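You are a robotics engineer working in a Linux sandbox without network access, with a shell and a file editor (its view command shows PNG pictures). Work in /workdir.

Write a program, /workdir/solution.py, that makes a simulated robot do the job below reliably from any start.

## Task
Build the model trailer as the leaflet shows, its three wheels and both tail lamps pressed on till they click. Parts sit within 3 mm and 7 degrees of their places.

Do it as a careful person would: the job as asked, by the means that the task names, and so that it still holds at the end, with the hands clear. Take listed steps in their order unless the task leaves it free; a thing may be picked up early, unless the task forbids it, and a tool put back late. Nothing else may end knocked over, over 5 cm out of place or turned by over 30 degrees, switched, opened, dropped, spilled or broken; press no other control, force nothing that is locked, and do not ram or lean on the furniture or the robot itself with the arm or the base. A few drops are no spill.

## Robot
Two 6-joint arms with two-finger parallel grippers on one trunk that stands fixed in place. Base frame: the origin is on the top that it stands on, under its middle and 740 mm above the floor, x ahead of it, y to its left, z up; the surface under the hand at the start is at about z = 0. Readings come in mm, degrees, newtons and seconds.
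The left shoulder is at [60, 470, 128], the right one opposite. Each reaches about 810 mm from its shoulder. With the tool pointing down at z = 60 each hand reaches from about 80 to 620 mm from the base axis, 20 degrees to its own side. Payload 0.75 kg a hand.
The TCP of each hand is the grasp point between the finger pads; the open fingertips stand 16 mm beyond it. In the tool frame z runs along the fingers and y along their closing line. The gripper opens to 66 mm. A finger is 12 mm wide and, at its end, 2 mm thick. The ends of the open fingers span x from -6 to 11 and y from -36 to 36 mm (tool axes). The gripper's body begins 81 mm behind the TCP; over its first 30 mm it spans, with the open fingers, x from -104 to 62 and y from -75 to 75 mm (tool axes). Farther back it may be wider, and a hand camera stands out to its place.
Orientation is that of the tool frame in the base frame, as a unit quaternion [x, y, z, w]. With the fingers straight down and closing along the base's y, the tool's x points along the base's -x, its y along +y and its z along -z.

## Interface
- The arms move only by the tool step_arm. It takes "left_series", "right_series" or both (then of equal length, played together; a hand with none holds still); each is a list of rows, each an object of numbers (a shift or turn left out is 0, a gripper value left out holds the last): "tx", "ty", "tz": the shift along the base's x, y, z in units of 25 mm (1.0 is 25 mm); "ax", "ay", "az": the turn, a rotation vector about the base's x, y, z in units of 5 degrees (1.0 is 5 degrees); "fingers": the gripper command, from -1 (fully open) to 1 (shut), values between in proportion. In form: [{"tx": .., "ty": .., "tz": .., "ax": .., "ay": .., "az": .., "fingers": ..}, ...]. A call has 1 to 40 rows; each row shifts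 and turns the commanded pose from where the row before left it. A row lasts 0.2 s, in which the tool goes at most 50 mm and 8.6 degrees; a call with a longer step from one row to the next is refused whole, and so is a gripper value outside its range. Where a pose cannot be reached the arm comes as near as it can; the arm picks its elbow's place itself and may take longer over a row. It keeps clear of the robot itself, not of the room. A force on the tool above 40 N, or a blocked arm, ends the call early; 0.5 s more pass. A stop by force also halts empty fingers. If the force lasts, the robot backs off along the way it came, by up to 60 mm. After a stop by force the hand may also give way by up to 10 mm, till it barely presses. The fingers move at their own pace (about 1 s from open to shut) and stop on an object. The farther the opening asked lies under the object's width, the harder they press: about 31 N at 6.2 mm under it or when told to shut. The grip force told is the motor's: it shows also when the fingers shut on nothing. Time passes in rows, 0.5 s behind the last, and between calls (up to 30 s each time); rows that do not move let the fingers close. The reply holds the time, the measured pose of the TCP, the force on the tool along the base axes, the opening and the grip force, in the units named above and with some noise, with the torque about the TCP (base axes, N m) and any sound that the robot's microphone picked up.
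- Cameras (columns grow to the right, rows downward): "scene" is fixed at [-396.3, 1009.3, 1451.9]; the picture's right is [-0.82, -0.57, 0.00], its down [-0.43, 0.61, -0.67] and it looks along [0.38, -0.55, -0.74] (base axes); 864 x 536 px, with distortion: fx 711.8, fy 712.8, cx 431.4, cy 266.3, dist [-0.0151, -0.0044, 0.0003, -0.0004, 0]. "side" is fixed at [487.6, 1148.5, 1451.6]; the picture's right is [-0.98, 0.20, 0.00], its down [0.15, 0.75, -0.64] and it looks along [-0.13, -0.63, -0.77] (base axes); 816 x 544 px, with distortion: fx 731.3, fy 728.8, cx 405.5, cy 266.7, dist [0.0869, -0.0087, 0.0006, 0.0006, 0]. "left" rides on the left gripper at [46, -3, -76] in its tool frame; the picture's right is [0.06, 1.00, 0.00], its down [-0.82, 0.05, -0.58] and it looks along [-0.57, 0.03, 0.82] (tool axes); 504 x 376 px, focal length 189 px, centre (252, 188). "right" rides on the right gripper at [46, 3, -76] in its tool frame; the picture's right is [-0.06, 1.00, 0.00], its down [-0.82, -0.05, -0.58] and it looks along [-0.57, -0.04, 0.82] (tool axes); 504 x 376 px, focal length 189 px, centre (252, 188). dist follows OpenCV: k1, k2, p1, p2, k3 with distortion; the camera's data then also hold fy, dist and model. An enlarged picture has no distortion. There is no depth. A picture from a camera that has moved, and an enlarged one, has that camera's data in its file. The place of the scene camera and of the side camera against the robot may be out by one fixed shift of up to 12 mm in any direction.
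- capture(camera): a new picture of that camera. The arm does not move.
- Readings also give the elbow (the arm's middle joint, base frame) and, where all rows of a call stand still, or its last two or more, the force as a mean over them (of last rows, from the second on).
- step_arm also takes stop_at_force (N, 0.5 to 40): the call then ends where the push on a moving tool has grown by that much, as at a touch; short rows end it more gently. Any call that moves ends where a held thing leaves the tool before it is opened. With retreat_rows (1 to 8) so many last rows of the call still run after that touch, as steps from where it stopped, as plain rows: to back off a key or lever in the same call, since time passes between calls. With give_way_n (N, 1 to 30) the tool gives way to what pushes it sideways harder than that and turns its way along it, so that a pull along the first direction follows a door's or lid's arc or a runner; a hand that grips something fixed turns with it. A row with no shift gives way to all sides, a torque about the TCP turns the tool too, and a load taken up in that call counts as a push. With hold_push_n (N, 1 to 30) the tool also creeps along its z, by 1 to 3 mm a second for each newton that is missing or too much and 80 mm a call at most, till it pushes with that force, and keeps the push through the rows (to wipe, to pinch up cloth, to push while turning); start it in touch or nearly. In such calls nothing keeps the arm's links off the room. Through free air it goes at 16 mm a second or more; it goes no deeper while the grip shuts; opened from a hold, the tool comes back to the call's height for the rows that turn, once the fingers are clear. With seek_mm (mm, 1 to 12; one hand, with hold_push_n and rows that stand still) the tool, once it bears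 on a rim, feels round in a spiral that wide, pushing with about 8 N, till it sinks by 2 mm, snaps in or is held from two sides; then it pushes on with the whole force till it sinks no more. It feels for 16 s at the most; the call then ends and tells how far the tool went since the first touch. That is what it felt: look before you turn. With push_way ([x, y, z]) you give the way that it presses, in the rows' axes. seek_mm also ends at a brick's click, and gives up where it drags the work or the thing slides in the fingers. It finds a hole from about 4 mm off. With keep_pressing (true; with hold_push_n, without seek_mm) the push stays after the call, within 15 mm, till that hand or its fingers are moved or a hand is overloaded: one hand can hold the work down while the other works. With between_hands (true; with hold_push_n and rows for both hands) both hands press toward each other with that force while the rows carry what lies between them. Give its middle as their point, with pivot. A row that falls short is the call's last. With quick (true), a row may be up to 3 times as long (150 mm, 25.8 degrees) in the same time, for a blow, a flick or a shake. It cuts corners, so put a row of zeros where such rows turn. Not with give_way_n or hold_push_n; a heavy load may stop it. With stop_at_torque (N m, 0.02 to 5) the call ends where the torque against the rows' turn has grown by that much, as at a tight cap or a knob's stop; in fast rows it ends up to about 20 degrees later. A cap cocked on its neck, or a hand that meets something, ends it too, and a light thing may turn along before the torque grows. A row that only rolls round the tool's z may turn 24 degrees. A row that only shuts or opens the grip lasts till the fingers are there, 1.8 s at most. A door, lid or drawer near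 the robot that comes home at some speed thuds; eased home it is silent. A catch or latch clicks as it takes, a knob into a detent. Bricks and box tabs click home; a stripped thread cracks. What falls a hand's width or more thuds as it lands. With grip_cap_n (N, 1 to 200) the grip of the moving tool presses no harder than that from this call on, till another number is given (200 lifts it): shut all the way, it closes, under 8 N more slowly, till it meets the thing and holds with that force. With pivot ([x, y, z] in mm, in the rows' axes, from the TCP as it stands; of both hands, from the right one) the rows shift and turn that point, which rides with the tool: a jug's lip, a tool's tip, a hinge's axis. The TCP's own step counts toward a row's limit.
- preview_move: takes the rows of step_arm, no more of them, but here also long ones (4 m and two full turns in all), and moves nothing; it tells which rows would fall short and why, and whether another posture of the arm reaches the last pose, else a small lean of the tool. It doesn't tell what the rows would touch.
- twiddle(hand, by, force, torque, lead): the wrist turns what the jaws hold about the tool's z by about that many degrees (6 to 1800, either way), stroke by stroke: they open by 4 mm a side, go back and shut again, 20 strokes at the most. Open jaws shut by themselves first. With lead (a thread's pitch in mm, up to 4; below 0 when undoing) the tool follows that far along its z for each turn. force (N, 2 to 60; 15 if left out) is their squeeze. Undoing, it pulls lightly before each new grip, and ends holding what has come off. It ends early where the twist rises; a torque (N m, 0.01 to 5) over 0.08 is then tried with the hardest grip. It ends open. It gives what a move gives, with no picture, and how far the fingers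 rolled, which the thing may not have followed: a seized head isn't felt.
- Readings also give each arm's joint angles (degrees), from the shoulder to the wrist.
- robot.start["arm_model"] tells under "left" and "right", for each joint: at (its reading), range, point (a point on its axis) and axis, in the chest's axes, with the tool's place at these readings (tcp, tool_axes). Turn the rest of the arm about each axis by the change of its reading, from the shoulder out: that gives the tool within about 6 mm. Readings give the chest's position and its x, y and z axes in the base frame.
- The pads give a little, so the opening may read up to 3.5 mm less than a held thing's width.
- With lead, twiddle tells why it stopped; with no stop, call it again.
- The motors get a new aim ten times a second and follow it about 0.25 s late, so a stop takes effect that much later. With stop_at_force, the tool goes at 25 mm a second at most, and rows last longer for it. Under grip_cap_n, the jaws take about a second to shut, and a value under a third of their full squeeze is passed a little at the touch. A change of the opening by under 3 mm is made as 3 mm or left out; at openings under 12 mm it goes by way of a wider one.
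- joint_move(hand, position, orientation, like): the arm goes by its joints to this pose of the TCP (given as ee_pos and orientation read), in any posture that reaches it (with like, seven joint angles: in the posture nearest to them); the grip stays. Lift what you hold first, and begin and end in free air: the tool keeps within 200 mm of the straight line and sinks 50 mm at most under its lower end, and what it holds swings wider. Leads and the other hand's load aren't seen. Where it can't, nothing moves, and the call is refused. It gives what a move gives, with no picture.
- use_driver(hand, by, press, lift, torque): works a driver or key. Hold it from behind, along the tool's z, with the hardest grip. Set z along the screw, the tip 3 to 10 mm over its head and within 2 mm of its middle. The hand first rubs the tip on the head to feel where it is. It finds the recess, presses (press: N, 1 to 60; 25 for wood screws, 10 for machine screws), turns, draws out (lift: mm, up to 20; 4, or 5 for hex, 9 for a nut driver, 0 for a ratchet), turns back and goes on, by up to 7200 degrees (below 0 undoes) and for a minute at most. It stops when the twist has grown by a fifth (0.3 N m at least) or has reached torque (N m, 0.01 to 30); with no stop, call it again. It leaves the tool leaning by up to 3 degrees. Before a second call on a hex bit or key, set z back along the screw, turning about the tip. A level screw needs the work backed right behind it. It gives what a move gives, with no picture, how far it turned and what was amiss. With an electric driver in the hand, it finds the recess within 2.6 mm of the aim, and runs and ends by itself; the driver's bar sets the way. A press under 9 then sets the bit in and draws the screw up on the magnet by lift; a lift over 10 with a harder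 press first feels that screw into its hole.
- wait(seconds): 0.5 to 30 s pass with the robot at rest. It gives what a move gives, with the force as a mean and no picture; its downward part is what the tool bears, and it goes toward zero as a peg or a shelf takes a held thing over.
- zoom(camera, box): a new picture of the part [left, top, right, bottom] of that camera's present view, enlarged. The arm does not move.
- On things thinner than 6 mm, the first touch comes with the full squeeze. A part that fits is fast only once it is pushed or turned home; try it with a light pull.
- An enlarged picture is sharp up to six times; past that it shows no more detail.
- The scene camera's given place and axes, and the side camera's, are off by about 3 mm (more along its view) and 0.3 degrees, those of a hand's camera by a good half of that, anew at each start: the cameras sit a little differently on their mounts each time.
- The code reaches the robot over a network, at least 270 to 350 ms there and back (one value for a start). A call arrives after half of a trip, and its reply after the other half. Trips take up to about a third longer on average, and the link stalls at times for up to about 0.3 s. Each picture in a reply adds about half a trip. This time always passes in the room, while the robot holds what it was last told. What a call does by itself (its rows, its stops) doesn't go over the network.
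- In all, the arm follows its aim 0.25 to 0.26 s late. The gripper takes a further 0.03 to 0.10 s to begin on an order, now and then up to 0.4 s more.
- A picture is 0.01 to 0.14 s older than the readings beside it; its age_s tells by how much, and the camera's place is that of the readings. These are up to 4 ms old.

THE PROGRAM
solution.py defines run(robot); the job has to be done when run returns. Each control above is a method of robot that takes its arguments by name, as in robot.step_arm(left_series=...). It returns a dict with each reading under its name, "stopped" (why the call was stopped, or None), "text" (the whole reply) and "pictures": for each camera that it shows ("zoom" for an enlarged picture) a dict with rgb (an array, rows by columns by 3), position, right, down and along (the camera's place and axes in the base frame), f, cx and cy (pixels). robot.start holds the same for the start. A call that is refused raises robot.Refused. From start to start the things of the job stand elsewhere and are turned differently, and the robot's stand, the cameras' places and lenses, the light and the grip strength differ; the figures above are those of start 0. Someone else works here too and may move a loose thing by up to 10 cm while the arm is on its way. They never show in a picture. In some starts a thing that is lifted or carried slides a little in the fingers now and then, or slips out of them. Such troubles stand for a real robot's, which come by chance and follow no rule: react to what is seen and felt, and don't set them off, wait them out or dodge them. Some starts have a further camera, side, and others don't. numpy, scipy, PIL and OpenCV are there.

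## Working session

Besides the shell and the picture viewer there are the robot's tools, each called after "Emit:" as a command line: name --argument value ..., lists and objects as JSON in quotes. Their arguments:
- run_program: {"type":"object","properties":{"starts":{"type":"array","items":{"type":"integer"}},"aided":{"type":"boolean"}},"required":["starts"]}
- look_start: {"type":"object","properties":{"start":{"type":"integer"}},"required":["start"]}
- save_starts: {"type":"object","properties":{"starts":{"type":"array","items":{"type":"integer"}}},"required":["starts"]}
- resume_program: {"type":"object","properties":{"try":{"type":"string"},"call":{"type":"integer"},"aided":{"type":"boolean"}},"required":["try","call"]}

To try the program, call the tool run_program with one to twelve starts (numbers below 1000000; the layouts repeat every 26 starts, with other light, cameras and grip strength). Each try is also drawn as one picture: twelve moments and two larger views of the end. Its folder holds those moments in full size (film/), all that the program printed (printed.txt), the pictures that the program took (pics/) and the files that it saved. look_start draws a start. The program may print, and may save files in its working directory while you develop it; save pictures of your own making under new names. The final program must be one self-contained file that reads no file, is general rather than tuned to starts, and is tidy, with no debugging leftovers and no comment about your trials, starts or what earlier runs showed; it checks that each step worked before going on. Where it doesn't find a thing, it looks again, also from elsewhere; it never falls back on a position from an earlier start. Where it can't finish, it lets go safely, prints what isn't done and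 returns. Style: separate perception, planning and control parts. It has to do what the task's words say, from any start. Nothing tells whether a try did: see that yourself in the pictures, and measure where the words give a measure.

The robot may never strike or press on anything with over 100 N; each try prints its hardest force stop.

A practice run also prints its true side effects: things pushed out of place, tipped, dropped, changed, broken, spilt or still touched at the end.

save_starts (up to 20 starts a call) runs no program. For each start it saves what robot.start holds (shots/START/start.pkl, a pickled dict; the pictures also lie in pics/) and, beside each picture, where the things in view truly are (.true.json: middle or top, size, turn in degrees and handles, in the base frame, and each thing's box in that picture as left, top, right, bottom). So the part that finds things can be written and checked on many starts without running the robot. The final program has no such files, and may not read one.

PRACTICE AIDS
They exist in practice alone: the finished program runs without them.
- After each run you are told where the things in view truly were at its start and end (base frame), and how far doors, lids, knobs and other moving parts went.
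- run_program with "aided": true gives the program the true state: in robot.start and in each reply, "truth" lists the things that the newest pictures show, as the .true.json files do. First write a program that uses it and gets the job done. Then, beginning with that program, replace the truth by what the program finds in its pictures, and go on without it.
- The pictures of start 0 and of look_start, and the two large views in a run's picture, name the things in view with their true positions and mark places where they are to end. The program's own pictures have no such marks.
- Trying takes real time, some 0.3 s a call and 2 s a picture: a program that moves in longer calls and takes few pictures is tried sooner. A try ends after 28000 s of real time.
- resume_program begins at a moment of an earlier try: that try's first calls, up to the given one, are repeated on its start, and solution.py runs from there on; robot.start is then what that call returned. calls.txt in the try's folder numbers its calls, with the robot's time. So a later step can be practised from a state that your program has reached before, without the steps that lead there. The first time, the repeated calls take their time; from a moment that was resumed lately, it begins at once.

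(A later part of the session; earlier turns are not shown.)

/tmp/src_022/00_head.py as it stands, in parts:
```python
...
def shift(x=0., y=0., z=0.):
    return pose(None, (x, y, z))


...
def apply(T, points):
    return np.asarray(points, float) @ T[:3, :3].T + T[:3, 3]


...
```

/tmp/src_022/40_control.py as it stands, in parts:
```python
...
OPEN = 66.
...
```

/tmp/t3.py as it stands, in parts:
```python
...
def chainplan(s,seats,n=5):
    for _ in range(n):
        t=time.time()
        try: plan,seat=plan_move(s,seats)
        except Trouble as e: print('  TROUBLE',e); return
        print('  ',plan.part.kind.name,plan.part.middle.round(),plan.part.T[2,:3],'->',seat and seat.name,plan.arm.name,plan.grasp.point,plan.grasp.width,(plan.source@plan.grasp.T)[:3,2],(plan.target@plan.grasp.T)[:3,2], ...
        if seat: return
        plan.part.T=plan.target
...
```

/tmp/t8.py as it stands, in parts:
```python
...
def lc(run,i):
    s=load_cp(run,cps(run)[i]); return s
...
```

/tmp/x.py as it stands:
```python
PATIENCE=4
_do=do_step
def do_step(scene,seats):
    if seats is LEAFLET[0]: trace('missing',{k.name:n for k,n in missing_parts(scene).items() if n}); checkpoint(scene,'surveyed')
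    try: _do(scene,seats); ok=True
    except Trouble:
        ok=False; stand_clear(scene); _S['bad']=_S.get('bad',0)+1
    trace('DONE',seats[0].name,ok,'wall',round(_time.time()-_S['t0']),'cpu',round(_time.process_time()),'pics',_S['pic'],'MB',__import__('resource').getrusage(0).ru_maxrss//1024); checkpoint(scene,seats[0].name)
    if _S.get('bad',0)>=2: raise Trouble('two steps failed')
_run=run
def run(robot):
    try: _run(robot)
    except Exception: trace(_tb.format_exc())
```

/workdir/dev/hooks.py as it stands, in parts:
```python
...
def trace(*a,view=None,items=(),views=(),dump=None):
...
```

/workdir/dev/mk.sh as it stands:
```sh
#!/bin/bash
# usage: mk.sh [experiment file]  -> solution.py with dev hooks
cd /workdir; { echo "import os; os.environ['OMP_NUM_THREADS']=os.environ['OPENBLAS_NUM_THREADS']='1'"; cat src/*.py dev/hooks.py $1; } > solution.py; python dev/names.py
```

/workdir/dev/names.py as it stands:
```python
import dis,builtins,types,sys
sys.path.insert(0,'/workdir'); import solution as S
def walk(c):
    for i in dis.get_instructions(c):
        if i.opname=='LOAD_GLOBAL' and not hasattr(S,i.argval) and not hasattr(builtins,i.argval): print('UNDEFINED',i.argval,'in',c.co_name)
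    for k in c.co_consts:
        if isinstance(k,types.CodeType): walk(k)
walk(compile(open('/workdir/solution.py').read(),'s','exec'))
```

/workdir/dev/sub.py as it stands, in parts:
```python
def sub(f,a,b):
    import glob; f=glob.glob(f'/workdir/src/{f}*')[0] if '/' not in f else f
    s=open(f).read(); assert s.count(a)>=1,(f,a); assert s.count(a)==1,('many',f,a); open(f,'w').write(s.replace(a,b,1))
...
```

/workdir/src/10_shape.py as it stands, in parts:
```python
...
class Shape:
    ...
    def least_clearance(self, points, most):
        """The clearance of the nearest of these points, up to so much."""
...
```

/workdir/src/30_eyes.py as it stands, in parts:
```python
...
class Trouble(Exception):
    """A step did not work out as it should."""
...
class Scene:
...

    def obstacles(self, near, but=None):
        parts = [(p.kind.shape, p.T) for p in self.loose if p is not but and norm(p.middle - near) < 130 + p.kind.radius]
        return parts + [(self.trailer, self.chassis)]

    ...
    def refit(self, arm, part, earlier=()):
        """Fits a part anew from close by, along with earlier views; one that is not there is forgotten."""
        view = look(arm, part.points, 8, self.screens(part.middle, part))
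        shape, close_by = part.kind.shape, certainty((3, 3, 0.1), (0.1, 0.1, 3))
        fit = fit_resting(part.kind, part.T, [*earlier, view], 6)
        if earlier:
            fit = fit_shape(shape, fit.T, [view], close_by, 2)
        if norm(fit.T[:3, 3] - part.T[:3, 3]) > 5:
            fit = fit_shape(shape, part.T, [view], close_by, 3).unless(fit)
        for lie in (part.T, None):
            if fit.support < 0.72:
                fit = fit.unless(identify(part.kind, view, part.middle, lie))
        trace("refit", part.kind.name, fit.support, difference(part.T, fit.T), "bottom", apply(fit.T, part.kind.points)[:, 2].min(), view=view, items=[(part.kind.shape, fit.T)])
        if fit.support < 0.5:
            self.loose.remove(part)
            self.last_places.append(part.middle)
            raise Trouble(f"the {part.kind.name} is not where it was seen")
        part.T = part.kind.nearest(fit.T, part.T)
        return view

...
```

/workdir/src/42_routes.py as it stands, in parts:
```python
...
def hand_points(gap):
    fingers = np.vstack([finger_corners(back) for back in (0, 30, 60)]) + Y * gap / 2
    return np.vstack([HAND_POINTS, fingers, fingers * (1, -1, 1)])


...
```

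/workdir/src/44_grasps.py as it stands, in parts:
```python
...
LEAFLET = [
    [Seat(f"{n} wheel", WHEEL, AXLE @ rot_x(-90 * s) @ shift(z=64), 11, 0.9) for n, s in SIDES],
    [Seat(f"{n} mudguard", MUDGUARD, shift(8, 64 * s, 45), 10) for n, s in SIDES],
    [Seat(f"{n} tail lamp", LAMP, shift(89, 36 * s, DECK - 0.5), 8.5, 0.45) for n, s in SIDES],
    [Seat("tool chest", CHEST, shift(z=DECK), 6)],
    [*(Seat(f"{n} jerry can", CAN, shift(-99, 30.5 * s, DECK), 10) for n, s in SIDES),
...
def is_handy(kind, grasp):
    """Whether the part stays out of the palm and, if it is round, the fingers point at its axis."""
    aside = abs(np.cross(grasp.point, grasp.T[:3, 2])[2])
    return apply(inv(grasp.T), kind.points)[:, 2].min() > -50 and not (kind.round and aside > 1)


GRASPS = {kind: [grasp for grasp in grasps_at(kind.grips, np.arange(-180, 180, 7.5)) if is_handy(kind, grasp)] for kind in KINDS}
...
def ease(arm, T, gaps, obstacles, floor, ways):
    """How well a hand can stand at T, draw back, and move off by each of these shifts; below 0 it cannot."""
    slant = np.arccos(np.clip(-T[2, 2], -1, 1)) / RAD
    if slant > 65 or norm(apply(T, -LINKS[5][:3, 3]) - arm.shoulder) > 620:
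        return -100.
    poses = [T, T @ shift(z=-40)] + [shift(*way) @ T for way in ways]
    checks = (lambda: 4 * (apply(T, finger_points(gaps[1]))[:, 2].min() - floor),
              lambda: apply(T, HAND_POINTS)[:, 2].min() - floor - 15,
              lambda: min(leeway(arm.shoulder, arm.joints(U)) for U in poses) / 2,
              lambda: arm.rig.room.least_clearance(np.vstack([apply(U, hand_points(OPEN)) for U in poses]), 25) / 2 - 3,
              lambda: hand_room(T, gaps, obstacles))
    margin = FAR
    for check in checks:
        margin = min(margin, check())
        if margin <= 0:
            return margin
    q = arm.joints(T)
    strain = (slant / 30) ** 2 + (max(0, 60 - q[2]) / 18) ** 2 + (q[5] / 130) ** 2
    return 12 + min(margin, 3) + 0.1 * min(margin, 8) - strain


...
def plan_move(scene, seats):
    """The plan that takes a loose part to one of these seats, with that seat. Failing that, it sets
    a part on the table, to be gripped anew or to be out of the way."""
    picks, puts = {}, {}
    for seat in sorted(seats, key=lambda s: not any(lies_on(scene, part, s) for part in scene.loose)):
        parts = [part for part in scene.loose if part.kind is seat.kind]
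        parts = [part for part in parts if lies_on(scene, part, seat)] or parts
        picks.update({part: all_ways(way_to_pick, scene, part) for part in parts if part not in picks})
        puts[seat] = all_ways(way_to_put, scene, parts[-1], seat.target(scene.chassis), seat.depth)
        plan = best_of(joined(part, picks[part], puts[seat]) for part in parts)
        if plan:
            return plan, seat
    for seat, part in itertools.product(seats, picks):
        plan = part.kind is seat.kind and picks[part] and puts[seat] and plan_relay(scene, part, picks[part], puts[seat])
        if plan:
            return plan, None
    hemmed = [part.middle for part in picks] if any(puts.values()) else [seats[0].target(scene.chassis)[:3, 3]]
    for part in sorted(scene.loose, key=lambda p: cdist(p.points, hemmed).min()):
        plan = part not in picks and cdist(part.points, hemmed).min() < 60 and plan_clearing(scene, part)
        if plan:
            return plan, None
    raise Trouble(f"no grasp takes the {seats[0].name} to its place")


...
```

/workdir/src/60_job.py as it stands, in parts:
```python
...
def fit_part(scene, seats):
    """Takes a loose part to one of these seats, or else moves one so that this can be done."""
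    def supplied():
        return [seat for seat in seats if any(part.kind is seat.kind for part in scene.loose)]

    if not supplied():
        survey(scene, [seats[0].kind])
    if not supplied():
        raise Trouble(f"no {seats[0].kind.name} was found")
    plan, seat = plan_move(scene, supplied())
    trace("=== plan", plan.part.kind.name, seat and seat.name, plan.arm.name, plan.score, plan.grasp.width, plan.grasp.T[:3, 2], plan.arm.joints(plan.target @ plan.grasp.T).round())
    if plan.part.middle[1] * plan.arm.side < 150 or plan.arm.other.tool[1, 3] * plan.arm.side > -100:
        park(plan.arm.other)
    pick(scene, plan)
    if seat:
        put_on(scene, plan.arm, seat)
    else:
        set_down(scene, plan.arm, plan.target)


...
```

```bash
cd /workdir; cat src/40_control.py src/42_routes.py; cat dev/hooks.py; cat /tmp/t11.py /tmp/t8.py dev/sub.py
```

```text
# =============================================================================
# Control: moving soft arms with friction to where they should be
# =============================================================================

OPEN = 66.
SOFTNESS = np.array([0.3, 0.17, 0.15, 0.8, 0.7, 2.])
FRICTION = np.array([0.28, 0.27, 0.33, 0.15, 0.12, 0.42])
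FRICTION_PER_LOAD = 0.07
SURE_FRICTION = np.array([0.8, 0.85, 0.8, 0.5, 0.35, 0.6])
FINE = np.array([False, True, False, True, True, True])


def finger_order(gap):
    return float(np.clip(1 - 2 * gap / OPEN, -1, 1))


class Rig:
    """The link to the robot; every reply brings both arms up to date."""

    def __init__(self, robot):
        self.robot = robot
        self.left, self.right = self.arms = Arm(self, "left", 1), Arm(self, "right", -1)
        self.left.other, self.right.other = self.right, self.left
        self.clicks, self.room = 0, room_shape(450)
        for arm in self.arms:
            arm.relax()

    def call(self, tool, **arguments):
        try:
            reply = getattr(self.robot, tool)(**arguments)
        except self.robot.Refused as refusal:
            raise Trouble(f"{tool} was refused: {refusal}") from refusal
        if "left_ee_pos" in reply:
            for arm in self.arms:
                arm.note(reply)
        self.clicks += sum(str(reply.get("heard")).count(sound) for sound in ("snap", "click"))
        return reply

    def step(self, rows):
        """Plays the rows of one arm, or as many of both."""
        reply = self.call("step_arm", **{f"{arm.name}_series": [row for row, _ in rows[arm]] for arm in rows})
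        for arm in rows:
            arm.aim = rows[arm][-1][1]
        if reply["stopped"] or "out of reach" in reply["text"]:
            for arm in rows:
                arm.aim = arm.command(arm.q, 0)
                arm.relax()
            raise Trouble(f"the robot stopped: {reply['stopped'] or 'out of reach'}")


class Arm:
    """One arm. q holds the joint angles as read and aim those last commanded; poses are true ones,
    as far as the calibration knows the errors of the readings."""

    def __init__(self, rig, name, side):
        self.rig, self.name, self.side = rig, name, side
        self.other = self.held = None
        self.shoulder = np.array([60., 470. * side, 128.])
        self.note(rig.robot.start)
        self.aim = self.command(self.q, 0)
        self.lens = View(rig.robot.start["pictures"][name])
        self.cast, self.outlook = self.lens.grey(), np.eye(4)
        self.calibration = Calibration(self.shoulder, inv(chain(self.shoulder, self.q)[0]) @ self.lens.given)

    def note(self, reply):
        def reading(what):
            return np.array(reply[f"{self.name}_{what}"], float)

        read = pose(Rotation.from_quat(reading("orientation")).as_matrix(), reading("ee_pos"))
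        self.q = joints_for(self.shoulder, read)
        self.gap = float(reading("finger_gap"))
        self.force = reading("contact_force")

    @property
    def tool(self):
        return self.calibration.tool(self.q)

    def joints(self, T):
        return self.calibration.joints(T)

    def command(self, q, way, force=np.zeros(3)):
        """The aim that brings the joints to q when they move this way (-1 to 1 each)."""
        weight, push = joint_loads(self.shoulder, q, force)
        band = FRICTION + FRICTION_PER_LOAD * np.abs(weight - push)
        return q + SOFTNESS * (push - weight) + way * band

    def rows(self, aims):
        """The rows of step_arm that take the aim through these joint angles, each with where it ends."""
        rows = []
        last, before = self.aim, chain(self.shoulder, self.aim)[0]
        for aim in aims:
            step = difference(before, chain(self.shoulder, aim)[0])
            count = int(max(norm(step[:3]) / 45, norm(step[3:]) / 8)) + 1
            for q in np.linspace(last, aim, count + 1)[1:]:
                after = chain(self.shoulder, q)[0]
                step = np.round(difference(before, after) / np.repeat([25, 5], 3), 6)
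                rows.append((dict(zip(("tx", "ty", "tz", "ax", "ay", "az"), step.tolist())), q))
                before = after
            last = aim
        return rows

    def play(self, aims, gap=None):
        rows = self.rows(aims)
        if gap is not None:
            rows[0][0]["fingers"] = finger_order(gap)
        for k in range(0, len(rows), 40):
            self.rig.step({self: rows[k:k + 40]})

    def follow(self, path, gap=None, rest=1):
        """Moves through a list of joint angles, and rests there for some rows."""
        ways = np.clip(np.diff([self.q] + list(path), axis=0) / 0.02, -1, 1)
        aims = [self.command(q, way) for q, way in zip(path, ways)]
        self.way = ways[-1]
        self.play(aims + aims[-1:] * rest, gap)

    def line(self, *goals, step=10., gap=None):
        """Moves the tool straight from pose to pose, by so many mm a row."""
        path = []
        for start, goal in zip((self.tool, *goals), goals):
            way = difference(start, goal)
            count = int(max(norm(way[:3]) / step, norm(way[3:]) / 6)) + 1
            shares = [min(0.5 / count, 1.5 / (norm(way) + 1e-6))] + list(np.arange(1, count + 1) / count)
            path += [self.joints(nudged(start, way * share)) for share in shares]
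        self.follow(path, gap)

    def inch(self, point, *steps):
        """Nudges a point of the tool by small steps, one after the other. The base and the elbow,
        whose steps are coarse, are left stuck in their friction."""
        _, places, axes = chain(self.shoulder, self.q + self.calibration.errors[Calibration.JOINTS])
        slopes = np.hstack([np.cross(axes, point - places) * RAD, 0.2 * axes])[FINE].T
        band = self.command(self.q, 1) - self.command(self.q, 0)
        aims = [self.aim]
        for step in steps:
            change = np.zeros(6)
            change[FINE] = np.linalg.lstsq(slopes, step * np.repeat([1, 0.2], 3), rcond=None)[0]
            way = np.clip(self.way + change / (0.15 * band + 0.03), -1, 1) * FINE
            aims.append(aims[-1] + change + band * (way - self.way) * np.where(FINE, SURE_FRICTION, 1))
            self.way = way
        self.play(aims[1:] + aims[-1:])

    def pushing(self, goal, forces):
        """The aims that press toward a pose with each of these forces."""
        q = self.joints(goal)
        self.way = np.clip((self.joints(shift(*unit(forces[-1])) @ goal) - q) / 0.03, -1, 1)
        return [self.command(q, self.way, force) for force in forces]

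    def renew_aim(self):
        """Tells the robot the aim outright, since the one that it sums up from rows drifts."""
        T = chain(self.shoulder, self.aim)[0]
        with contextlib.suppress(Trouble):
            self.rig.call("joint_move", hand=self.name, position=T[:3, 3].tolist(),
                          orientation=Rotation.from_matrix(T[:3, :3]).as_quat().tolist())

    def relax(self):
        """Sets the aim so that the arm stays where it is and presses on nothing."""
        self.way = np.zeros(6)
        aim = self.command(self.q, self.way)
        if not np.allclose(aim, self.aim):
            self.play([(aim + self.aim) / 2, aim])
        self.renew_aim()

    def grip(self, gap):
        self.rig.step({self: [({"fingers": finger_order(gap)}, self.aim)]})


# =============================================================================
# Planning: clear ways for the hands
# =============================================================================

DOWN = np.diag([-1., 1, -1, 1])
LOOSE_TOP = 60.


HAND_POINTS = np.vstack([lattice((-25, 25), (-75, -40, 0, 40, 75), (-81, -111)),
                         lattice((-104, -65), (-30, 0, 30), (-85, -140)),
                         lattice((62,), (-15, 15), (-70, -111)),
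                         lattice((-35, 35), (-35, 35), (-150, -190, -230))])


@functools.lru_cache(64)
def finger_points(gap, backs=(0, 3, 7, 12, 18, 25, 33, 42, 52, 62)):
    corners = np.array([finger_corners(back) for back in backs])
    points = np.concatenate([corners + share * (corners[:, ::-1] - corners) for share in (0, 0.2, 0.4)])
    points = points.reshape(-1, 3) + Y * gap / 2
    return np.vstack([points, points * (1, -1, 1)])


@functools.lru_cache(64)
def hand_points(gap):
    fingers = np.vstack([finger_corners(back) for back in (0, 30, 60)]) + Y * gap / 2
    return np.vstack([HAND_POINTS, fingers, fingers * (1, -1, 1)])


def within_reach(arm, T, reach=594.):
    """T, drawn toward the shoulder as far as the arm's length asks."""
    wrist = apply(T, -LINKS[5][:3, 3]) - arm.shoulder
    excess = norm(wrist[:2]) - np.sqrt(max(reach ** 2 - wrist[2] ** 2, 0))
    return shift(*-max(excess, 0) * unit(wrist[:2])) @ T


def hands_apart(A, B):
    """How far two open hands at these poses are from each other."""
    points = hand_points(OPEN)
    bodies = [HAND.clearance(apply(T, points)).min() for T in (inv(A) @ B, inv(B) @ A)]
    return min(*bodies, cdist(apply(A, points), apply(B, points)).min() - 5)


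def elbow_room(arm, T, load=()):
    """How far the hand at T, with these points of its load, is from the room and the other hand."""
    points = apply(T, np.vstack([hand_points(arm.gap), *load]))
    others = apply(arm.other.tool, hand_points(arm.other.gap))
    return min(arm.rig.room.clearance(points).min(), cdist(points, others).min() - 5, hands_apart(T, arm.other.tool))


def viewpoint(arm, target, bearing, slant, distance, roll=0., offset=20.):
    """The tool pose whose camera sees a target at offset degrees from the fingers' direction. It
    looks slant degrees off the vertical and bearing degrees off the line from the shoulder."""
    line = np.asarray(target, float) - arm.shoulder
    sight = rot_z(np.arctan2(line[1], line[0]) / RAD + bearing) @ rot_y(-slant) @ DOWN @ rot_z(roll)
    return shift(*target) @ sight @ shift(z=-distance) @ rot_y(offset) @ shift(*-arm.calibration.mount[:3, 3])


def vantage(arm, target, slant, distance):
    """A pose that the arm reaches and whose camera sees a target at about this slant, if there is one."""
    tilts = sorted(itertools.product(range(-30, 61, 10), (0, 40, -40)), key=lambda t: abs(t[0]) + abs(t[1]) / 2)
    for more, bearing in tilts:
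        T = viewpoint(arm, target, bearing, slant + more, distance, offset=10)
        if abs(slant + more) < 60 and leeway(arm.shoulder, arm.joints(T)) > 0 and elbow_room(arm, T) > 20:
            return T
    return None


def lookout(arm, target, others):
    """A pose from which the hand sees a target from its own side, clear of the other hand at these poses."""
    poses = [viewpoint(arm, target, bearing, 52, distance, offset=8)
             for distance, bearing in ((260, 0), (275, 0), (290, 0), (305, 0), (290, 20), (290, -20), (330, 0), (360, 0))]
    return max(poses, key=lambda T: min(20, 20 + 5 * leeway(arm.shoulder, arm.joints(T)), *(hands_apart(T, U) for U in others)))


def route(arm, goal, floor, load=()):
    """Joint angles that lead to a pose: up till everything is above floor, across, and down."""
    points = np.vstack([hand_points(OPEN), *load])

    def raised(T, height):
        return within_reach(arm, shift(z=max(0, height - apply(T, points)[:, 2].min())) @ T)

    def rise(T, height):
        lift = raised(T, height)[2, 3] - T[2, 3]
        return [arm.joints(within_reach(arm, shift(z=z) @ T)) for z in np.linspace(0, lift, int(lift / 20 + 1.99))[1:]]

    def sweep(a, b, height):
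        count = int((np.abs(b - a) / (4, 4, 5, 7, 7, 7)).max()) + 1
        path = []
        for q in np.linspace(a, b, count + 1)[1:]:
            higher = arm.joints(raised(arm.calibration.tool(q), height - 3))
            path.append(q + wrap(higher - q))
        return path

    best = None
    for height, tuck in ((0, 0), (0, 25), (50, 0), (50, 25), (50, 45), (120, 45)):
        up = [arm.q] + rise(arm.tool, floor + height)
        down = rise(goal, floor + height)[::-1] + [arm.joints(goal)]
        middle = (up[-1] + down[0]) / 2 + np.array([0, -0.8, 1, 0, -0.2, 0]) * tuck
        across = sweep(up[-1], middle, floor + height) + sweep(middle, down[0], floor + height)
        room = [min(elbow_room(arm, arm.calibration.tool(q), load), 15 + 5 * leeway(arm.shoulder, q))
                for q in [up[-1]] + across]
        if best is None or min(room) > best[0]:
            best = min(room), up[1:] + across + down[1:]
        if min(room) >= min(15, room[0], room[-1]) - 1:
            break
    return best[1]


# development hooks: appended to the sources for practice runs only
import os as _os, pickle as _pickle, time as _time, traceback as _tb
np.set_printoptions(precision=2,suppress=True,linewidth=220)
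_S=dict(n=0,t=0.,pic=0,t0=_time.time(),truth={},k=0)
def _fmt(a):
    if isinstance(a,(float,np.floating)): return f'{a:.2f}'
    return str(a)
def trace(*a,view=None,items=(),views=(),dump=None):
    tag=''
    vs=([view] if view is not None else [])+list(views)
    if vs or dump is not None:
        _os.makedirs('ov',exist_ok=True); _S['k']+=1; tag=f" [ov{_S['k']}]"
    if vs:
        ims=[]
        for v in vs:
            im=(255*(v.rgb/255.)**0.65).astype(np.uint8)
            for shape,T in items:
                o=Outline(shape,T,v.moved(v.T,[s for s in v.screens if s[0] is not shape]),[(s,U,0.) for s,U in items if U is not T])
                if len(o.places)==0: continue
                o.measure(T,4); e,t=o.match(T,1.0)
                for p,w in zip(o.origin,t): cv2.circle(im,(int(p[0]*16),int(p[1]*16)),12,(0,255,0) if w>0.5 else (255,0,0),-1,cv2.LINE_AA,4)
            ims.append(cv2.resize(im,(504,376)))
        cv2.imwrite(f"ov/{_S['k']}.jpg",np.hstack(ims)[...,::-1])
    if vs or dump is not None:
        _pickle.dump(dict(a=[_fmt(x) for x in a],views=[(v.pic,v.T,[(U,g) for s,U,g in v.screens[:6]]) for v in vs],more=[[(s.normals,s.bounds,U,g) for s,U,g in v.screens[6:]] for v in vs],poses=[T for s,T in items],dump=dump,casts=[v.cast for v in vs]),open(f"ov/{_S['k']}.pkl",'wb'))
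    open('out.txt','a').write(f"#{_S['n']} {_S['t']:.0f}s "+' '.join(_fmt(x) for x in a)+tag+'\n')
_call=Rig.call
def _logged(self,tool,**kw):
    _S['n']+=1
    try: r=_call(self,tool,**kw)
    except Trouble as e: trace('REFUSED',e); raise
    _S['t']=r.get('time',_S['t'])
    for t in r.get('truth') or []: _S['truth'].setdefault(t['name'],{})[_S['n']]=_S['truth'].get(t['name'],{}).get(_S['n'],[])+[t]
    for p in (r.get('pictures') or {}).values():
        _S['pic']+=1; _os.makedirs('raw',exist_ok=True); p['pic']=_S['pic']
        q=dict(p); q['rgb']=cv2.imencode('.png',np.asarray(p['rgb']))[1]; q['truth']=r.get('truth'); _pickle.dump(q,open(f"raw/{_S['pic']}.pkl",'wb'))
    extra=[l for l in r['text'].split('\n') if not l.startswith(('time','left_','right_','chest','taken','truth','left joints','right joints','stopped in','stops so'))]
    if (extra or r['stopped']) and tool not in('zoom','capture'): trace('TEXT',r['stopped'],' | '.join(extra)[:400])
    if 'left_ee_pos' in r:
        with open('log.pkl','ab') as f: _pickle.dump((_S['n'],tool,kw,{k:v for k,v in r.items() if k not in('pictures','truth','text')}),f)
    return r
Rig.call=_logged
_vinit=View.__init__
def _vi(self,p,*a): _vinit(self,p,*a); self.pic=p.get('pic')
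View.__init__=_vi
def snap(b,point,half=110,cam='side',name='snap'):
    v=View(b.rig.robot.start['pictures'][cam]) if cam in b.rig.robot.start.get('pictures',{}) else _S['fixed'][cam]
    c=v.project(point); h=half*v.f/norm(v.T[:3,3]-point)
    r=b.rig.call('zoom',camera=cam,box=[c[0]-1.34*h,c[1]-h,c[0]+1.34*h,c[1]+h]); trace(name,view=View(r['pictures']['zoom']))
def record(*a):
    with open('moves.pkl','ab') as f: _pickle.dump((_S['n'],)+a,f)
class _P(_pickle.Pickler):
    def persistent_id(self,o):
        if isinstance(o,Kind): return ('kind',o.name)
        if isinstance(o,Seat) and o in SEATS: return ('seat',o.name)
        if isinstance(o,type) and o.__name__ in globals() and globals()[o.__name__] is o and o.__module__==__name__: return ('class',o.__name__)
        if o is CHASSIS: return ('class','CHASSIS')
        if o is _S.get('robot'): return ('robot','')
class _U(_pickle.Unpickler):
    def persistent_load(self,p):
        if p[0]=='kind': return [k for k in globals().values() if isinstance(k,Kind) and k.name==p[1]][0]
        if p[0]=='seat': return [k for k in SEATS if k.name==p[1]][0]
        return globals()[p[1]] if p[0]=='class' else _S.get('robot')
def checkpoint(b,name):
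    rig=b.arms[0].rig; _S['robot']=rig.robot; _os.makedirs('cp',exist_ok=True)
    _S.setdefault('fixed',{c:View(p) for c,p in rig.robot.start.get('pictures',{}).items() if c in('side','scene')})
    for v in list(_S['fixed'].values())+[a.lens for a in rig.arms]: v.rgb=v.smooth=v.tones=None
    with open(f"cp/{_S['n']}.pkl",'wb') as f: _P(f).dump((b,{k:_S[k] for k in('n','t','fixed','truth')}))
    trace('CHECKPOINT',name)
def restore(robot,run,n):
    _S['robot']=robot
    b,s=_U(open(f'/workdir/runs/{run}/cp/{n}.pkl','rb')).load(); _S.update(s); return b
_NAMES={'wheel':'trailer wheel','mudguard':'trailer mudguard','tool chest':'model tool chest','jerry can':'jerry can','gas bottle':'model gas bottle','long board':'long side board','short board':'short end board','roof rack':'roof rack','tent case':'roof tent case'}
import sys; sys.argv.append('x'); a=sys.argv[1:]; sys.argv=sys.argv[:1]; src=open('/tmp/t8.py').read().split('if len(sys.argv)')[0]; exec(src)
s=lc('022_start40',3); print([(p.kind.name,p.middle.round()) for p in s.loose if p.middle[1]<0])
c=[p for p in s.loose if p.kind is LAMP][0]; print(yaw_of(c.T)); why(s,c,s.rig.right,12)
__name__='x'; exec(open('/tmp/t3.py').read()); __name__='y'; exec(open('/tmp/t2.py').read().split('\n',1)[1])
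def cps(run): return sorted(int(os.path.basename(f)[:-4]) for f in glob.glob(f'/workdir/runs/{run}/cp/*'))
def lc(run,i):
    s=load_cp(run,cps(run)[i]); return s
if len(sys.argv)==1:
    s=lc('021_start1',9); c=[p for p in s.loose if p.kind is RACK][0]; print(c.middle,c.T[2]); chainplan(s,LEAFLET[8]); why(s,c,s.rig.right,3)
    s=lc('021_start13',3); c=[p for p in s.loose if p.kind is LAMP][0]; print(c.middle,c.T[2]); chainplan(s,LEAFLET[2][1:]); why(s,c,s.rig.right,3)
    s=lc('021_start9',3); chainplan(s,LEAFLET[2][1:])
def sub(f,a,b):
    import glob; f=glob.glob(f'/workdir/src/{f}*')[0] if '/' not in f else f
    s=open(f).read(); assert s.count(a)>=1,(f,a); assert s.count(a)==1,('many',f,a); open(f,'w').write(s.replace(a,b,1))
def cut(f,a,b,new):
    import glob; f=glob.glob(f'/workdir/src/{f}*')[0] if '/' not in f else f
    s=open(f).read(); i=s.index(a); j=s.index(b,i+1) if b else len(s); open(f,'w').write(s[:i]+new+s[j:])
```

```bash
cd /workdir; cat > /tmp/e.py <<'EOF'
exec(open('/workdir/dev/sub.py').read())
sub('44','''    aside = abs(np.cross(grasp.point, grasp.T[:3, 2])[2])
''','''    aside = max(abs(np.cross(grasp.point, grasp.T[:3, 2])[2]), grasp.point[:2] @ grasp.T[:2, 2])
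''')
sub('44','''    poses = [T, T @ shift(z=-40)] + [shift(*way) @ T for way in ways]
''','''    poses = [T @ shift(z=-40), T] + [shift(*way) @ T for way in ways]
    swept = np.vstack([apply(U, hand_points(gaps[1] if k else OPEN)) for k, U in enumerate(poses)])
''')
sub('44','''arm.rig.room.least_clearance(np.vstack([apply(U, hand_points(OPEN)) for U in poses]), 25) / 2 - 3,''','''arm.rig.room.least_clearance(swept, 25) / 2 - 3,''')
EOF
python /tmp/e.py; dev/mk.sh /tmp/x.py; python /tmp/t11.py 2>&1 | tail -30; cat /tmp/t3.py /tmp/t2.py /tmp/t1.py; sed -n '/def room_shape/,/^$/p' src/12_models.py
```

```text
[('tail lamp', array([ 175., -431.,   14.])), ('tool chest', array([ 242., -257.,   18.])), ('jerry can', array([ 112., -209.,   19.])), ('jerry can', array([ 178., -225.,   25.])), ('gas bottle', array([ 176., -328.,   25.])), ('roof rack', array([ 351., -328.,   21.])), ('tent case', array([ 130., -120.,   10.]))]
88.82563259910967
[0. 4. 9.] 12 z[-0.26  0.01 -0.97] x[-0.97  0.02  0.26] [10.9 59.1  3.3  0.9 10. ] q[ 12. -17. 152.   4.  57.  13.]
[0. 4. 9.] 12 z[-0.38  0.01 -0.92] x[-0.92  0.02  0.38] [ 9.3 41.8  5.3  0.6 10. ] q[ 11. -10. 148.   5.  62.  11.]
[0. 4. 9.] 12 z[-0.5   0.01 -0.87] x[-0.87  0.02  0.5 ] [ 8.1 23.7  7.2  0.5  5.7] q[  9.  -3. 145.   6.  67.   9.]
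[0. 4. 9.] 12 z[-0.5   0.01 -0.87] x[ 0.87 -0.02 -0.5 ] [ 7.9 34.7  0.   0.5 10. ] q[   9.   -4.  145.    6.   67. -171.]
[0. 4. 9.] 12 z[-0.61  0.01 -0.79] x[ 0.79 -0.02 -0.61] [ 7.2 22.4 -0.6  0.4 10. ] q[   8.    2.  142.    6.   72. -172.]
[0. 4. 9.] 12 z[-0.13  0.   -0.99] x[-0.99  0.02  0.13] [12.9 75.3  1.3 -0.9 10. ] q[ 15. -24. 156.   3.  53.  16.]
[0. 4. 9.] 12 z[-0.71  0.01 -0.71] x[ 0.71 -0.01 -0.71] [ 7.   9.6 -1.   0.4 10. ] q[   8.    8.  138.    6.   77. -173.]
[0. 0. 8.] 12 z[-0.26  0.01 -0.97] x[-0.97  0.02  0.26] [ 6.9 58.1  2.9 -1.1 10. ] q[ 13. -17. 153.   4.  57.  13.]
[0. 0. 8.] 12 z[-0.26  0.01 -0.97] x[-0.97  0.02  0.26] [ 6.9 58.1  2.9 -1.1 10. ] q[ 13. -17. 153.   4.  57.  13.]
[0. 0. 8.] 12 z[-0.38  0.01 -0.92] x[-0.92  0.02  0.38] [ 5.3 40.8  4.9 -1.4 10. ] q[ 11. -10. 149.   5.  62.  11.]
[0. 0. 8.] 12 z[-0.38  0.01 -0.92] x[-0.92  0.02  0.38] [ 5.3 40.8  4.9 -1.4 10. ] q[ 11. -10. 149.   5.  62.  11.]
[0. 0. 8.] 12 z[-0.5   0.01 -0.87] x[ 0.87 -0.02 -0.5 ] [ 3.9 33.7  0.1 -1.5 10. ] q[  10.   -5.  146.    6.   67. -171.]
__name__='x'; exec(open('/tmp/t1.py').read())
def chainplan(s,seats,n=5):
    for _ in range(n):
        t=time.time()
        try: plan,seat=plan_move(s,seats)
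        except Trouble as e: print('  TROUBLE',e); return
        print('  ',plan.part.kind.name,plan.part.middle.round(),plan.part.T[2,:3],'->',seat and seat.name,plan.arm.name,plan.grasp.point,plan.grasp.width,(plan.source@plan.grasp.T)[:3,2],(plan.target@plan.grasp.T)[:3,2],plan.target[:3,3].round(),plan.target[2,:3],'%.1fs'%(time.time()-t))
        if seat: return
        plan.part.T=plan.target
if __name__=='x' and len(sys.argv)>1:
  for run,n in (('019_start8',390),('019_start3',581)):
    s=load_cp(run,n); s.chassis=s.work_pose
    c=[p for p in s.loose if p.kind is CAN and p.middle[2]<10][0]
    s.loose=[p for p in s.loose if p.kind is not CAN]+[c]; print(run)
    chainplan(s,LEAFLET[4][:2])
exec(open('/workdir/dev/dv.py').read())
def why(s,c,arm,top=14):
    R=[]
    for g in GRASPS[c.kind]:
      for S in c.kind.symmetries[:2]:
        T=c.T@S@g.T
        if T[2,2]<-0.5:
            gaps=(g.width,pick_opening(g)); poses=[T,T@shift(z=-40),shift(z=30)@T]; floor=min(c.points[:,2].min(),6)
            v=[4*(apply(T,finger_points(gaps[1]))[:,2].min()-floor),apply(T,HAND_POINTS)[:,2].min()-15-floor,min(leeway(arm.shoulder,arm.joints(U)) for U in poses)/2,arm.rig.room.least_clearance(np.vstack([apply(U,hand_points(OPEN)) for U in poses]),25)/2-3,hand_room(T,gaps,s.obstacles(c.middle,c))]
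            R.append((min(v),f'{g.point} {g.width} z{T[:3,2]} x{T[:3,0]} {np.round(v,1)} q{arm.joints(T).round()}'))
    for r in sorted(R,key=lambda r:-r[0])[:top]: print(r[1])
if __name__=='__main__':
    s=restore(None,'021_start9',sorted(int(os.path.basename(f)[:-4]) for f in glob.glob('/workdir/runs/021_start9/cp/*'))[3])
    print([(p.kind.name,p.middle.round()) for p in s.loose if p.middle[1]<0])
    c=[p for p in s.loose if p.kind is LAMP][0]; print(yaw_of(c.T)); why(s,c,s.rig.right,10)
exec(open('/workdir/dev/dv.py').read())
def load_cp(run,n):
    s=restore(None,run,n)
    stand=-s.rig.room.bounds[-1,0,0] if 0 else s.rig.room.bounds[-1,0,0]/unit((1,0,-0.4))[0]
    s.rig.room=room_shape(stand); s.work_pose=work_pose(stand)
    s.mount(SEATS[0],s.mounted.get(SEATS[0]))
    return s
def show(s,seats):
    t=time.time()
    try:
        plan,seat=plan_move(s,seats); T=plan.target@plan.grasp.T
        print(' ',plan.part.kind.name,plan.part.middle.round(),plan.part.T[2,:3],'->',seat and seat.name,plan.arm.name,'score %.1f'%plan.score,'pt',plan.grasp.point,'w',plan.grasp.width,'z',(inv(s.chassis)@T)[:3,2],'x',(inv(s.chassis)@T)[:3,0],plan.target[:3,3].round(),'room %.1f'%hand_room(T,(plan.grasp.width-1,drop_opening(plan.grasp)),s.obstacles(T[:3,3],plan.part)),'%.1fs'%(time.time()-t))
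    except Trouble as e: print('  TROUBLE',e,'%.1fs'%(time.time()-t))
if __name__=='__main__':
  for run,n in (('019_start8',322),('019_start3',414),('019_start11',344),('019_start14',367)):
    s=load_cp(run,n); print(run,s.chassis[:2,3],yaw_of(s.chassis),s.work_pose[:2,3],[k.name for k in s.mounted],[(p.middle.round()) for p in s.loose if p.kind is LAMP])
    s.chassis=s.work_pose
    for seat in LEAFLET[2]: show(s,[seat])
  for run,n in (('019_start8',390),('019_start3',581)):
    s=load_cp(run,n); s.chassis=s.work_pose; print(run,[(p.middle.round(),p.T[2,:3]) for p in s.loose if p.kind is CAN])
    allc=[p for p in s.loose if p.kind is CAN]
    for c in allc:
        s.loose=[p for p in s.loose if p.kind is not CAN]+[c]
        show(s,LEAFLET[4][:2])
def room_shape(stand):
    """What stands round the job: the trunk, the arms' bases, any wall beside the table, and the
    leaflet's stand with its foot at this x."""
    s = Shape()
    s.drum(26, 0, 1000)
    s.drum(54, 0, 60)
    for side in (1, -1):
        s.drum(65, 0, 170, shift(60, 470 * side))
        s.drum(112, 0, 94, shift(60, 470 * side))
        s.solid([side * Y], [(625, FAR)])
    s.solid([unit((1, 0, -0.4)), Y, Z], [(0, FAR), (-300, 280), (0, 340)], shift(stand))
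    return s
```

```bash
cd /workdir; cat > /tmp/e.py <<'EOF'
exec(open('/workdir/dev/sub.py').read())
sub('44','''    raise Trouble(f"no grasp takes the {seats[0].name} to its place")
''','''    return None, None
''')
sub('60','''    trace("=== plan"''','''    if not plan:
        for part in [part for part in scene.loose if part.kind is supplied()[0].kind]:
            scene.forget(part)
        raise Trouble(f"no grasp takes the {seats[0].name} to its place")
    trace("=== plan"''')
sub('30','''            self.loose.remove(part)
            self.last_places.append(part.middle)
''','''            self.forget(part)
''')
sub('30','''    def obstacles(self, near, but=None):''','''    def forget(self, part):
        self.loose.remove(part)
        self.last_places.append(part.middle)

    def obstacles(self, near, but=None):''')
EOF
python /tmp/e.py; sed -i 's/        try: plan,seat=plan_move(s,seats)\n//' /tmp/t3.py; python - <<'EOF'
s=open('/tmp/t3.py').read()
s=s.replace("        print('  ',plan.part","        if not plan: print('  NO PLAN'); return\n        print('  ',plan.part",1); open('/tmp/t3.py','w').write(s)
EOF
dev/mk.sh /tmp/x.py; cat > /tmp/t12.py <<'EOF'
import sys; src=open('/tmp/t8.py').read().split('if len(sys.argv)')[0]; exec(src)
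s=lc('022_start40',3); chainplan(s,LEAFLET[2][1:]); chainplan(s,LEAFLET[2][:1])
s=lc('021_start13',3); chainplan(s,LEAFLET[2][1:])
s=lc('021_start9',3); chainplan(s,LEAFLET[2][1:])
print({k.name:len(v) for k,v in GRASPS.items()})
for run in ('022_start26','022_start33'):
  for i,st in enumerate(LEAFLET):
    s=lc(run,i)
    if i==0: s.chassis=s.work_pose
    chainplan(s,st)
EOF
python /tmp/t12.py 2>&1 | cut -c1-200
```

```text
   tail lamp [ 175. -431.   14.] [ 0. -0.  1.] -> None right [0. 4. 9.] 12 [-0.26  0.01 -0.97] [-0.26  0.   -0.97] [ 210. -140.    0.] [0. 0. 1.] 23.8s
   tail lamp [ 210. -140.    8.] [0. 0. 1.] -> right tail lamp right [ 2.8  0.  10.5] 18 [ 0.    0.26 -0.97] [ 0.26 -0.   -0.97] [148. -15.  46.] [0. 0. 1.] 1.6s
  NO PLAN
   tail lamp [118. -27.  15.] [ 0.  1. -0.] -> None right [0. 4. 9.] 12 [ 0. -0. -1.] [-0.  0. -1.] [ 176. -123.    9.] [0. 1. 0.] 20.6s
   tail lamp [ 180. -130.    9.] [0. 1. 0.] -> None right [0. 4. 9.] 12 [-0.4   0.69 -0.61] [-0.61  0.   -0.79] [ 180. -130.    0.] [0. 0. 1.] 17.0s
   tail lamp [ 180. -130.    8.] [0. 0. 1.] -> right tail lamp right [ 2.8  0.  10.5] 18 [ 0.    0.26 -0.97] [ 0.26 -0.   -0.97] [156. -11.  46.] [0. 0. 1.] 1.1s
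   tail lamp [ 197. -529.   13.] [-0.  0.  1.] -> None right [ 2.8  0.  10.5] 18 [-0.13  0.03 -0.99] [-0.07 -0.11 -0.99] [ 180. -130.    0.] [0. 0. 1.] 17.5s
   tail lamp [ 180. -130.    8.] [0. 0. 1.] -> right tail lamp right [ 2.8  0.  10.5] 18 [ 0.13  0.22 -0.97] [ 0.26  0.   -0.97] [156. -10.  46.] [0. 0. 1.] 1.5s
{'wheel': 98, 'mudguard': 306, 'tail lamp': 480, 'tool chest': 192, 'jerry can': 288, 'gas bottle': 96, 'roof rack': 192, 'tent case': 96, 'long board': 184, 'short board': 256}
   wheel [246. 222.  32.] [ 1. -0.  0.] -> left wheel left [18.  0.  0.] 20 [-0.  0. -1.] [ 0.  0. -1.] [237.  89.  28.] [1. 0. 0.] 2.2s
   mudguard [169. 301.  10.] [-0.  0.  1.] -> left mudguard left [ 0.  0. 16.] 24 [-0.12 -0.05 -0.99] [-0.13  0.01 -0.99] [244.  98.  45.] [0. 0. 1.] 0.4s
   tail lamp [ 248. -391.   14.] [0. 0. 1.] -> left tail lamp right [ 2.8  0.  10.5] 18 [ 0.01 -0.13 -0.99] [ 0.13 -0.01 -0.99] [160.  75.  46.] [0. 0. 1.] 1.4s
   tool chest [ 307. -263.   18.] [-0.  0.  1.] -> tool chest right [ 0.  0. 15.] 44 [-0. -0. -1.] [ 0.  0. -1.] [247.  35.  47.] [0. 0. 1.] 0.4s
   jerry can [ 180. -210.   34.] [-0. -0.  1.] -> left jerry can right [ 0.  0. 25.] 14 [-0.02  0.38 -0.92] [ 0.03  0.38 -0.92] [348.  58.  47.] [0. 0. 1.] 0.8s
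   wheel [247. 393.  32.] [1. 0. 0.] -> None left [0. 0. 0.] 52.4 [ 0.5   0.43 -0.75] [ 0.51  0.29 -0.81] [132. 211.  20.] [-0.41 -0.    0.91] 52.9s
   wheel [130. 210.  15.] [-0.41 -0.    0.91] -> spare wheel left [0. 0. 0.] 52.4 [-0.23 -0.24 -0.94] [ 0.12 -0.04 -0.99] [391.  24.  57.] [0. 0. 1.] 1.8s
   long board [381. 348.  22.] [ 0. -0.  1.] -> left side board left [ 0.  0. 22.] 4 [ 0.  0. -1.] [ 0.  0. -1.] [249.  78.  47.] [0. 0. 1.] 0.3s
   short board [381. 222.  22.] [-0.  0.  1.] -> front end board left [ 0.  0. 22.] 4 [-0. -0. -1.] [ 0.  0. -1.] [321.  31.  47.] [0. 0. 1.] 0.3s
   roof rack [ 420. -327.   22.] [-0. -0.  1.] -> roof rack right [0. 0. 6.] 10 [ 0.13  0.01 -0.99] [ 0.01  0.13 -0.99] [246.  37.  79.] [0. 0. 1.] 0.4s
   tent case [ 312. -383.   17.] [-0. -0.  1.] -> tent case right [ 0.  0. 12.] 50 [ 0. -0. -1.] [ 0.  0. -1.] [246.  37.  87.] [0. 0. 1.] 0.2s
   wheel [236. 223.  32.] [ 1.   -0.    0.01] -> left wheel left [18.  0.  0.] 20 [-0.01  0.   -1.  ] [ 0.  0. -1.] [237.  89.  28.] [1. 0. 0.] 2.2s
   mudguard [301. 372.  15.] [ 0. -0.  1.] -> left mudguard left [ 0.  0. 16.] 24 [ 0.  0. -1.] [ 0.  0. -1.] [238.  78.  45.] [0. 0. 1.] 0.6s
   tail lamp [ 219. -385.   14.] [0. 0. 1.] -> left tail lamp right [ 2.8  0.  10.5] 18 [-0.   -0.13 -0.99] [ 0.13  0.   -0.99] [156.  58.  46.] [0. 0. 1.] 1.5s
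   tool chest [ 285. -260.   18.] [-0.  0.  1.] -> tool chest right [ 0.  0. 15.] 44 [-0. -0. -1.] [ 0.  0. -1.] [245.  23.  47.] [0. 0. 1.] 0.5s
   jerry can [ 220. -229.   26.] [0. 0. 1.] -> left jerry can right [ 0.  0. 25.] 14 [ 0.26 -0.   -0.97] [ 0.    0.26 -0.97] [343.  53.  47.] [0. 0. 1.] 1.0s
   wheel [236. 393.  32.] [1. 0. 0.] -> None left [0. 0. 0.] 52.4 [ 0.5   0.43 -0.75] [ 0.58 -0.   -0.81] [132. 180.  20.] [-0.41 -0.    0.91] 64.0s
   wheel [130. 180.  15.] [-0.41 -0.    0.91] -> spare wheel left [0. 0. 0.] 52.4 [-0.3  -0.07 -0.95] [ 0.13 -0.03 -0.99] [389.  22.  57.] [0. 0. 1.] 1.8s
   long board [371. 350.  22.] [-0.  0.  1.] -> left side board left [ 0.  0. 22.] 4 [-0. -0. -1.] [ 0.  0. -1.] [245.  66.  47.] [0. 0. 1.] 0.2s
   short board [371. 224.  22.] [-0.  0.  1.] -> front end board left [ 0.  0. 22.] 4 [-0. -0. -1.] [ 0.  0. -1.] [320.  23.  47.] [0. 0. 1.] 0.2s
   roof rack [ 394. -330.   21.] [0. 0. 1.] -> roof rack right [0. 0. 5.] 10 [-0.  0. -1.] [ 0.  0. -1.] [246.  22.  79.] [0. 0. 1.] 0.3s
   tent case [ 284. -380.   17.] [-0.  0.  1.] -> tent case right [ 0.  0. 12.] 50 [-0. -0. -1.] [ 0.  0. -1.] [245.  23.  87.] [0. 0. 1.] 0.2s
```

```bash
cd /workdir; cat > /tmp/e.py <<'EOF'
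exec(open('/workdir/dev/sub.py').read())
sub('44','''    swept = np.vstack([apply(U, hand_points(gaps[1] if k else OPEN)) for k, U in enumerate(poses)])
''','''    swept = (apply(U, hand_points(gaps[1] if k else OPEN)) for k, U in enumerate(poses))
''')
sub('44','''least_clearance(swept, 25)''','''least_clearance(np.vstack(list(swept)), 25)''')
EOF
python /tmp/e.py; dev/mk.sh /tmp/x.py; rm -rf /tmp/src_023; cp -r src /tmp/src_023
```

```text
(no output)
```

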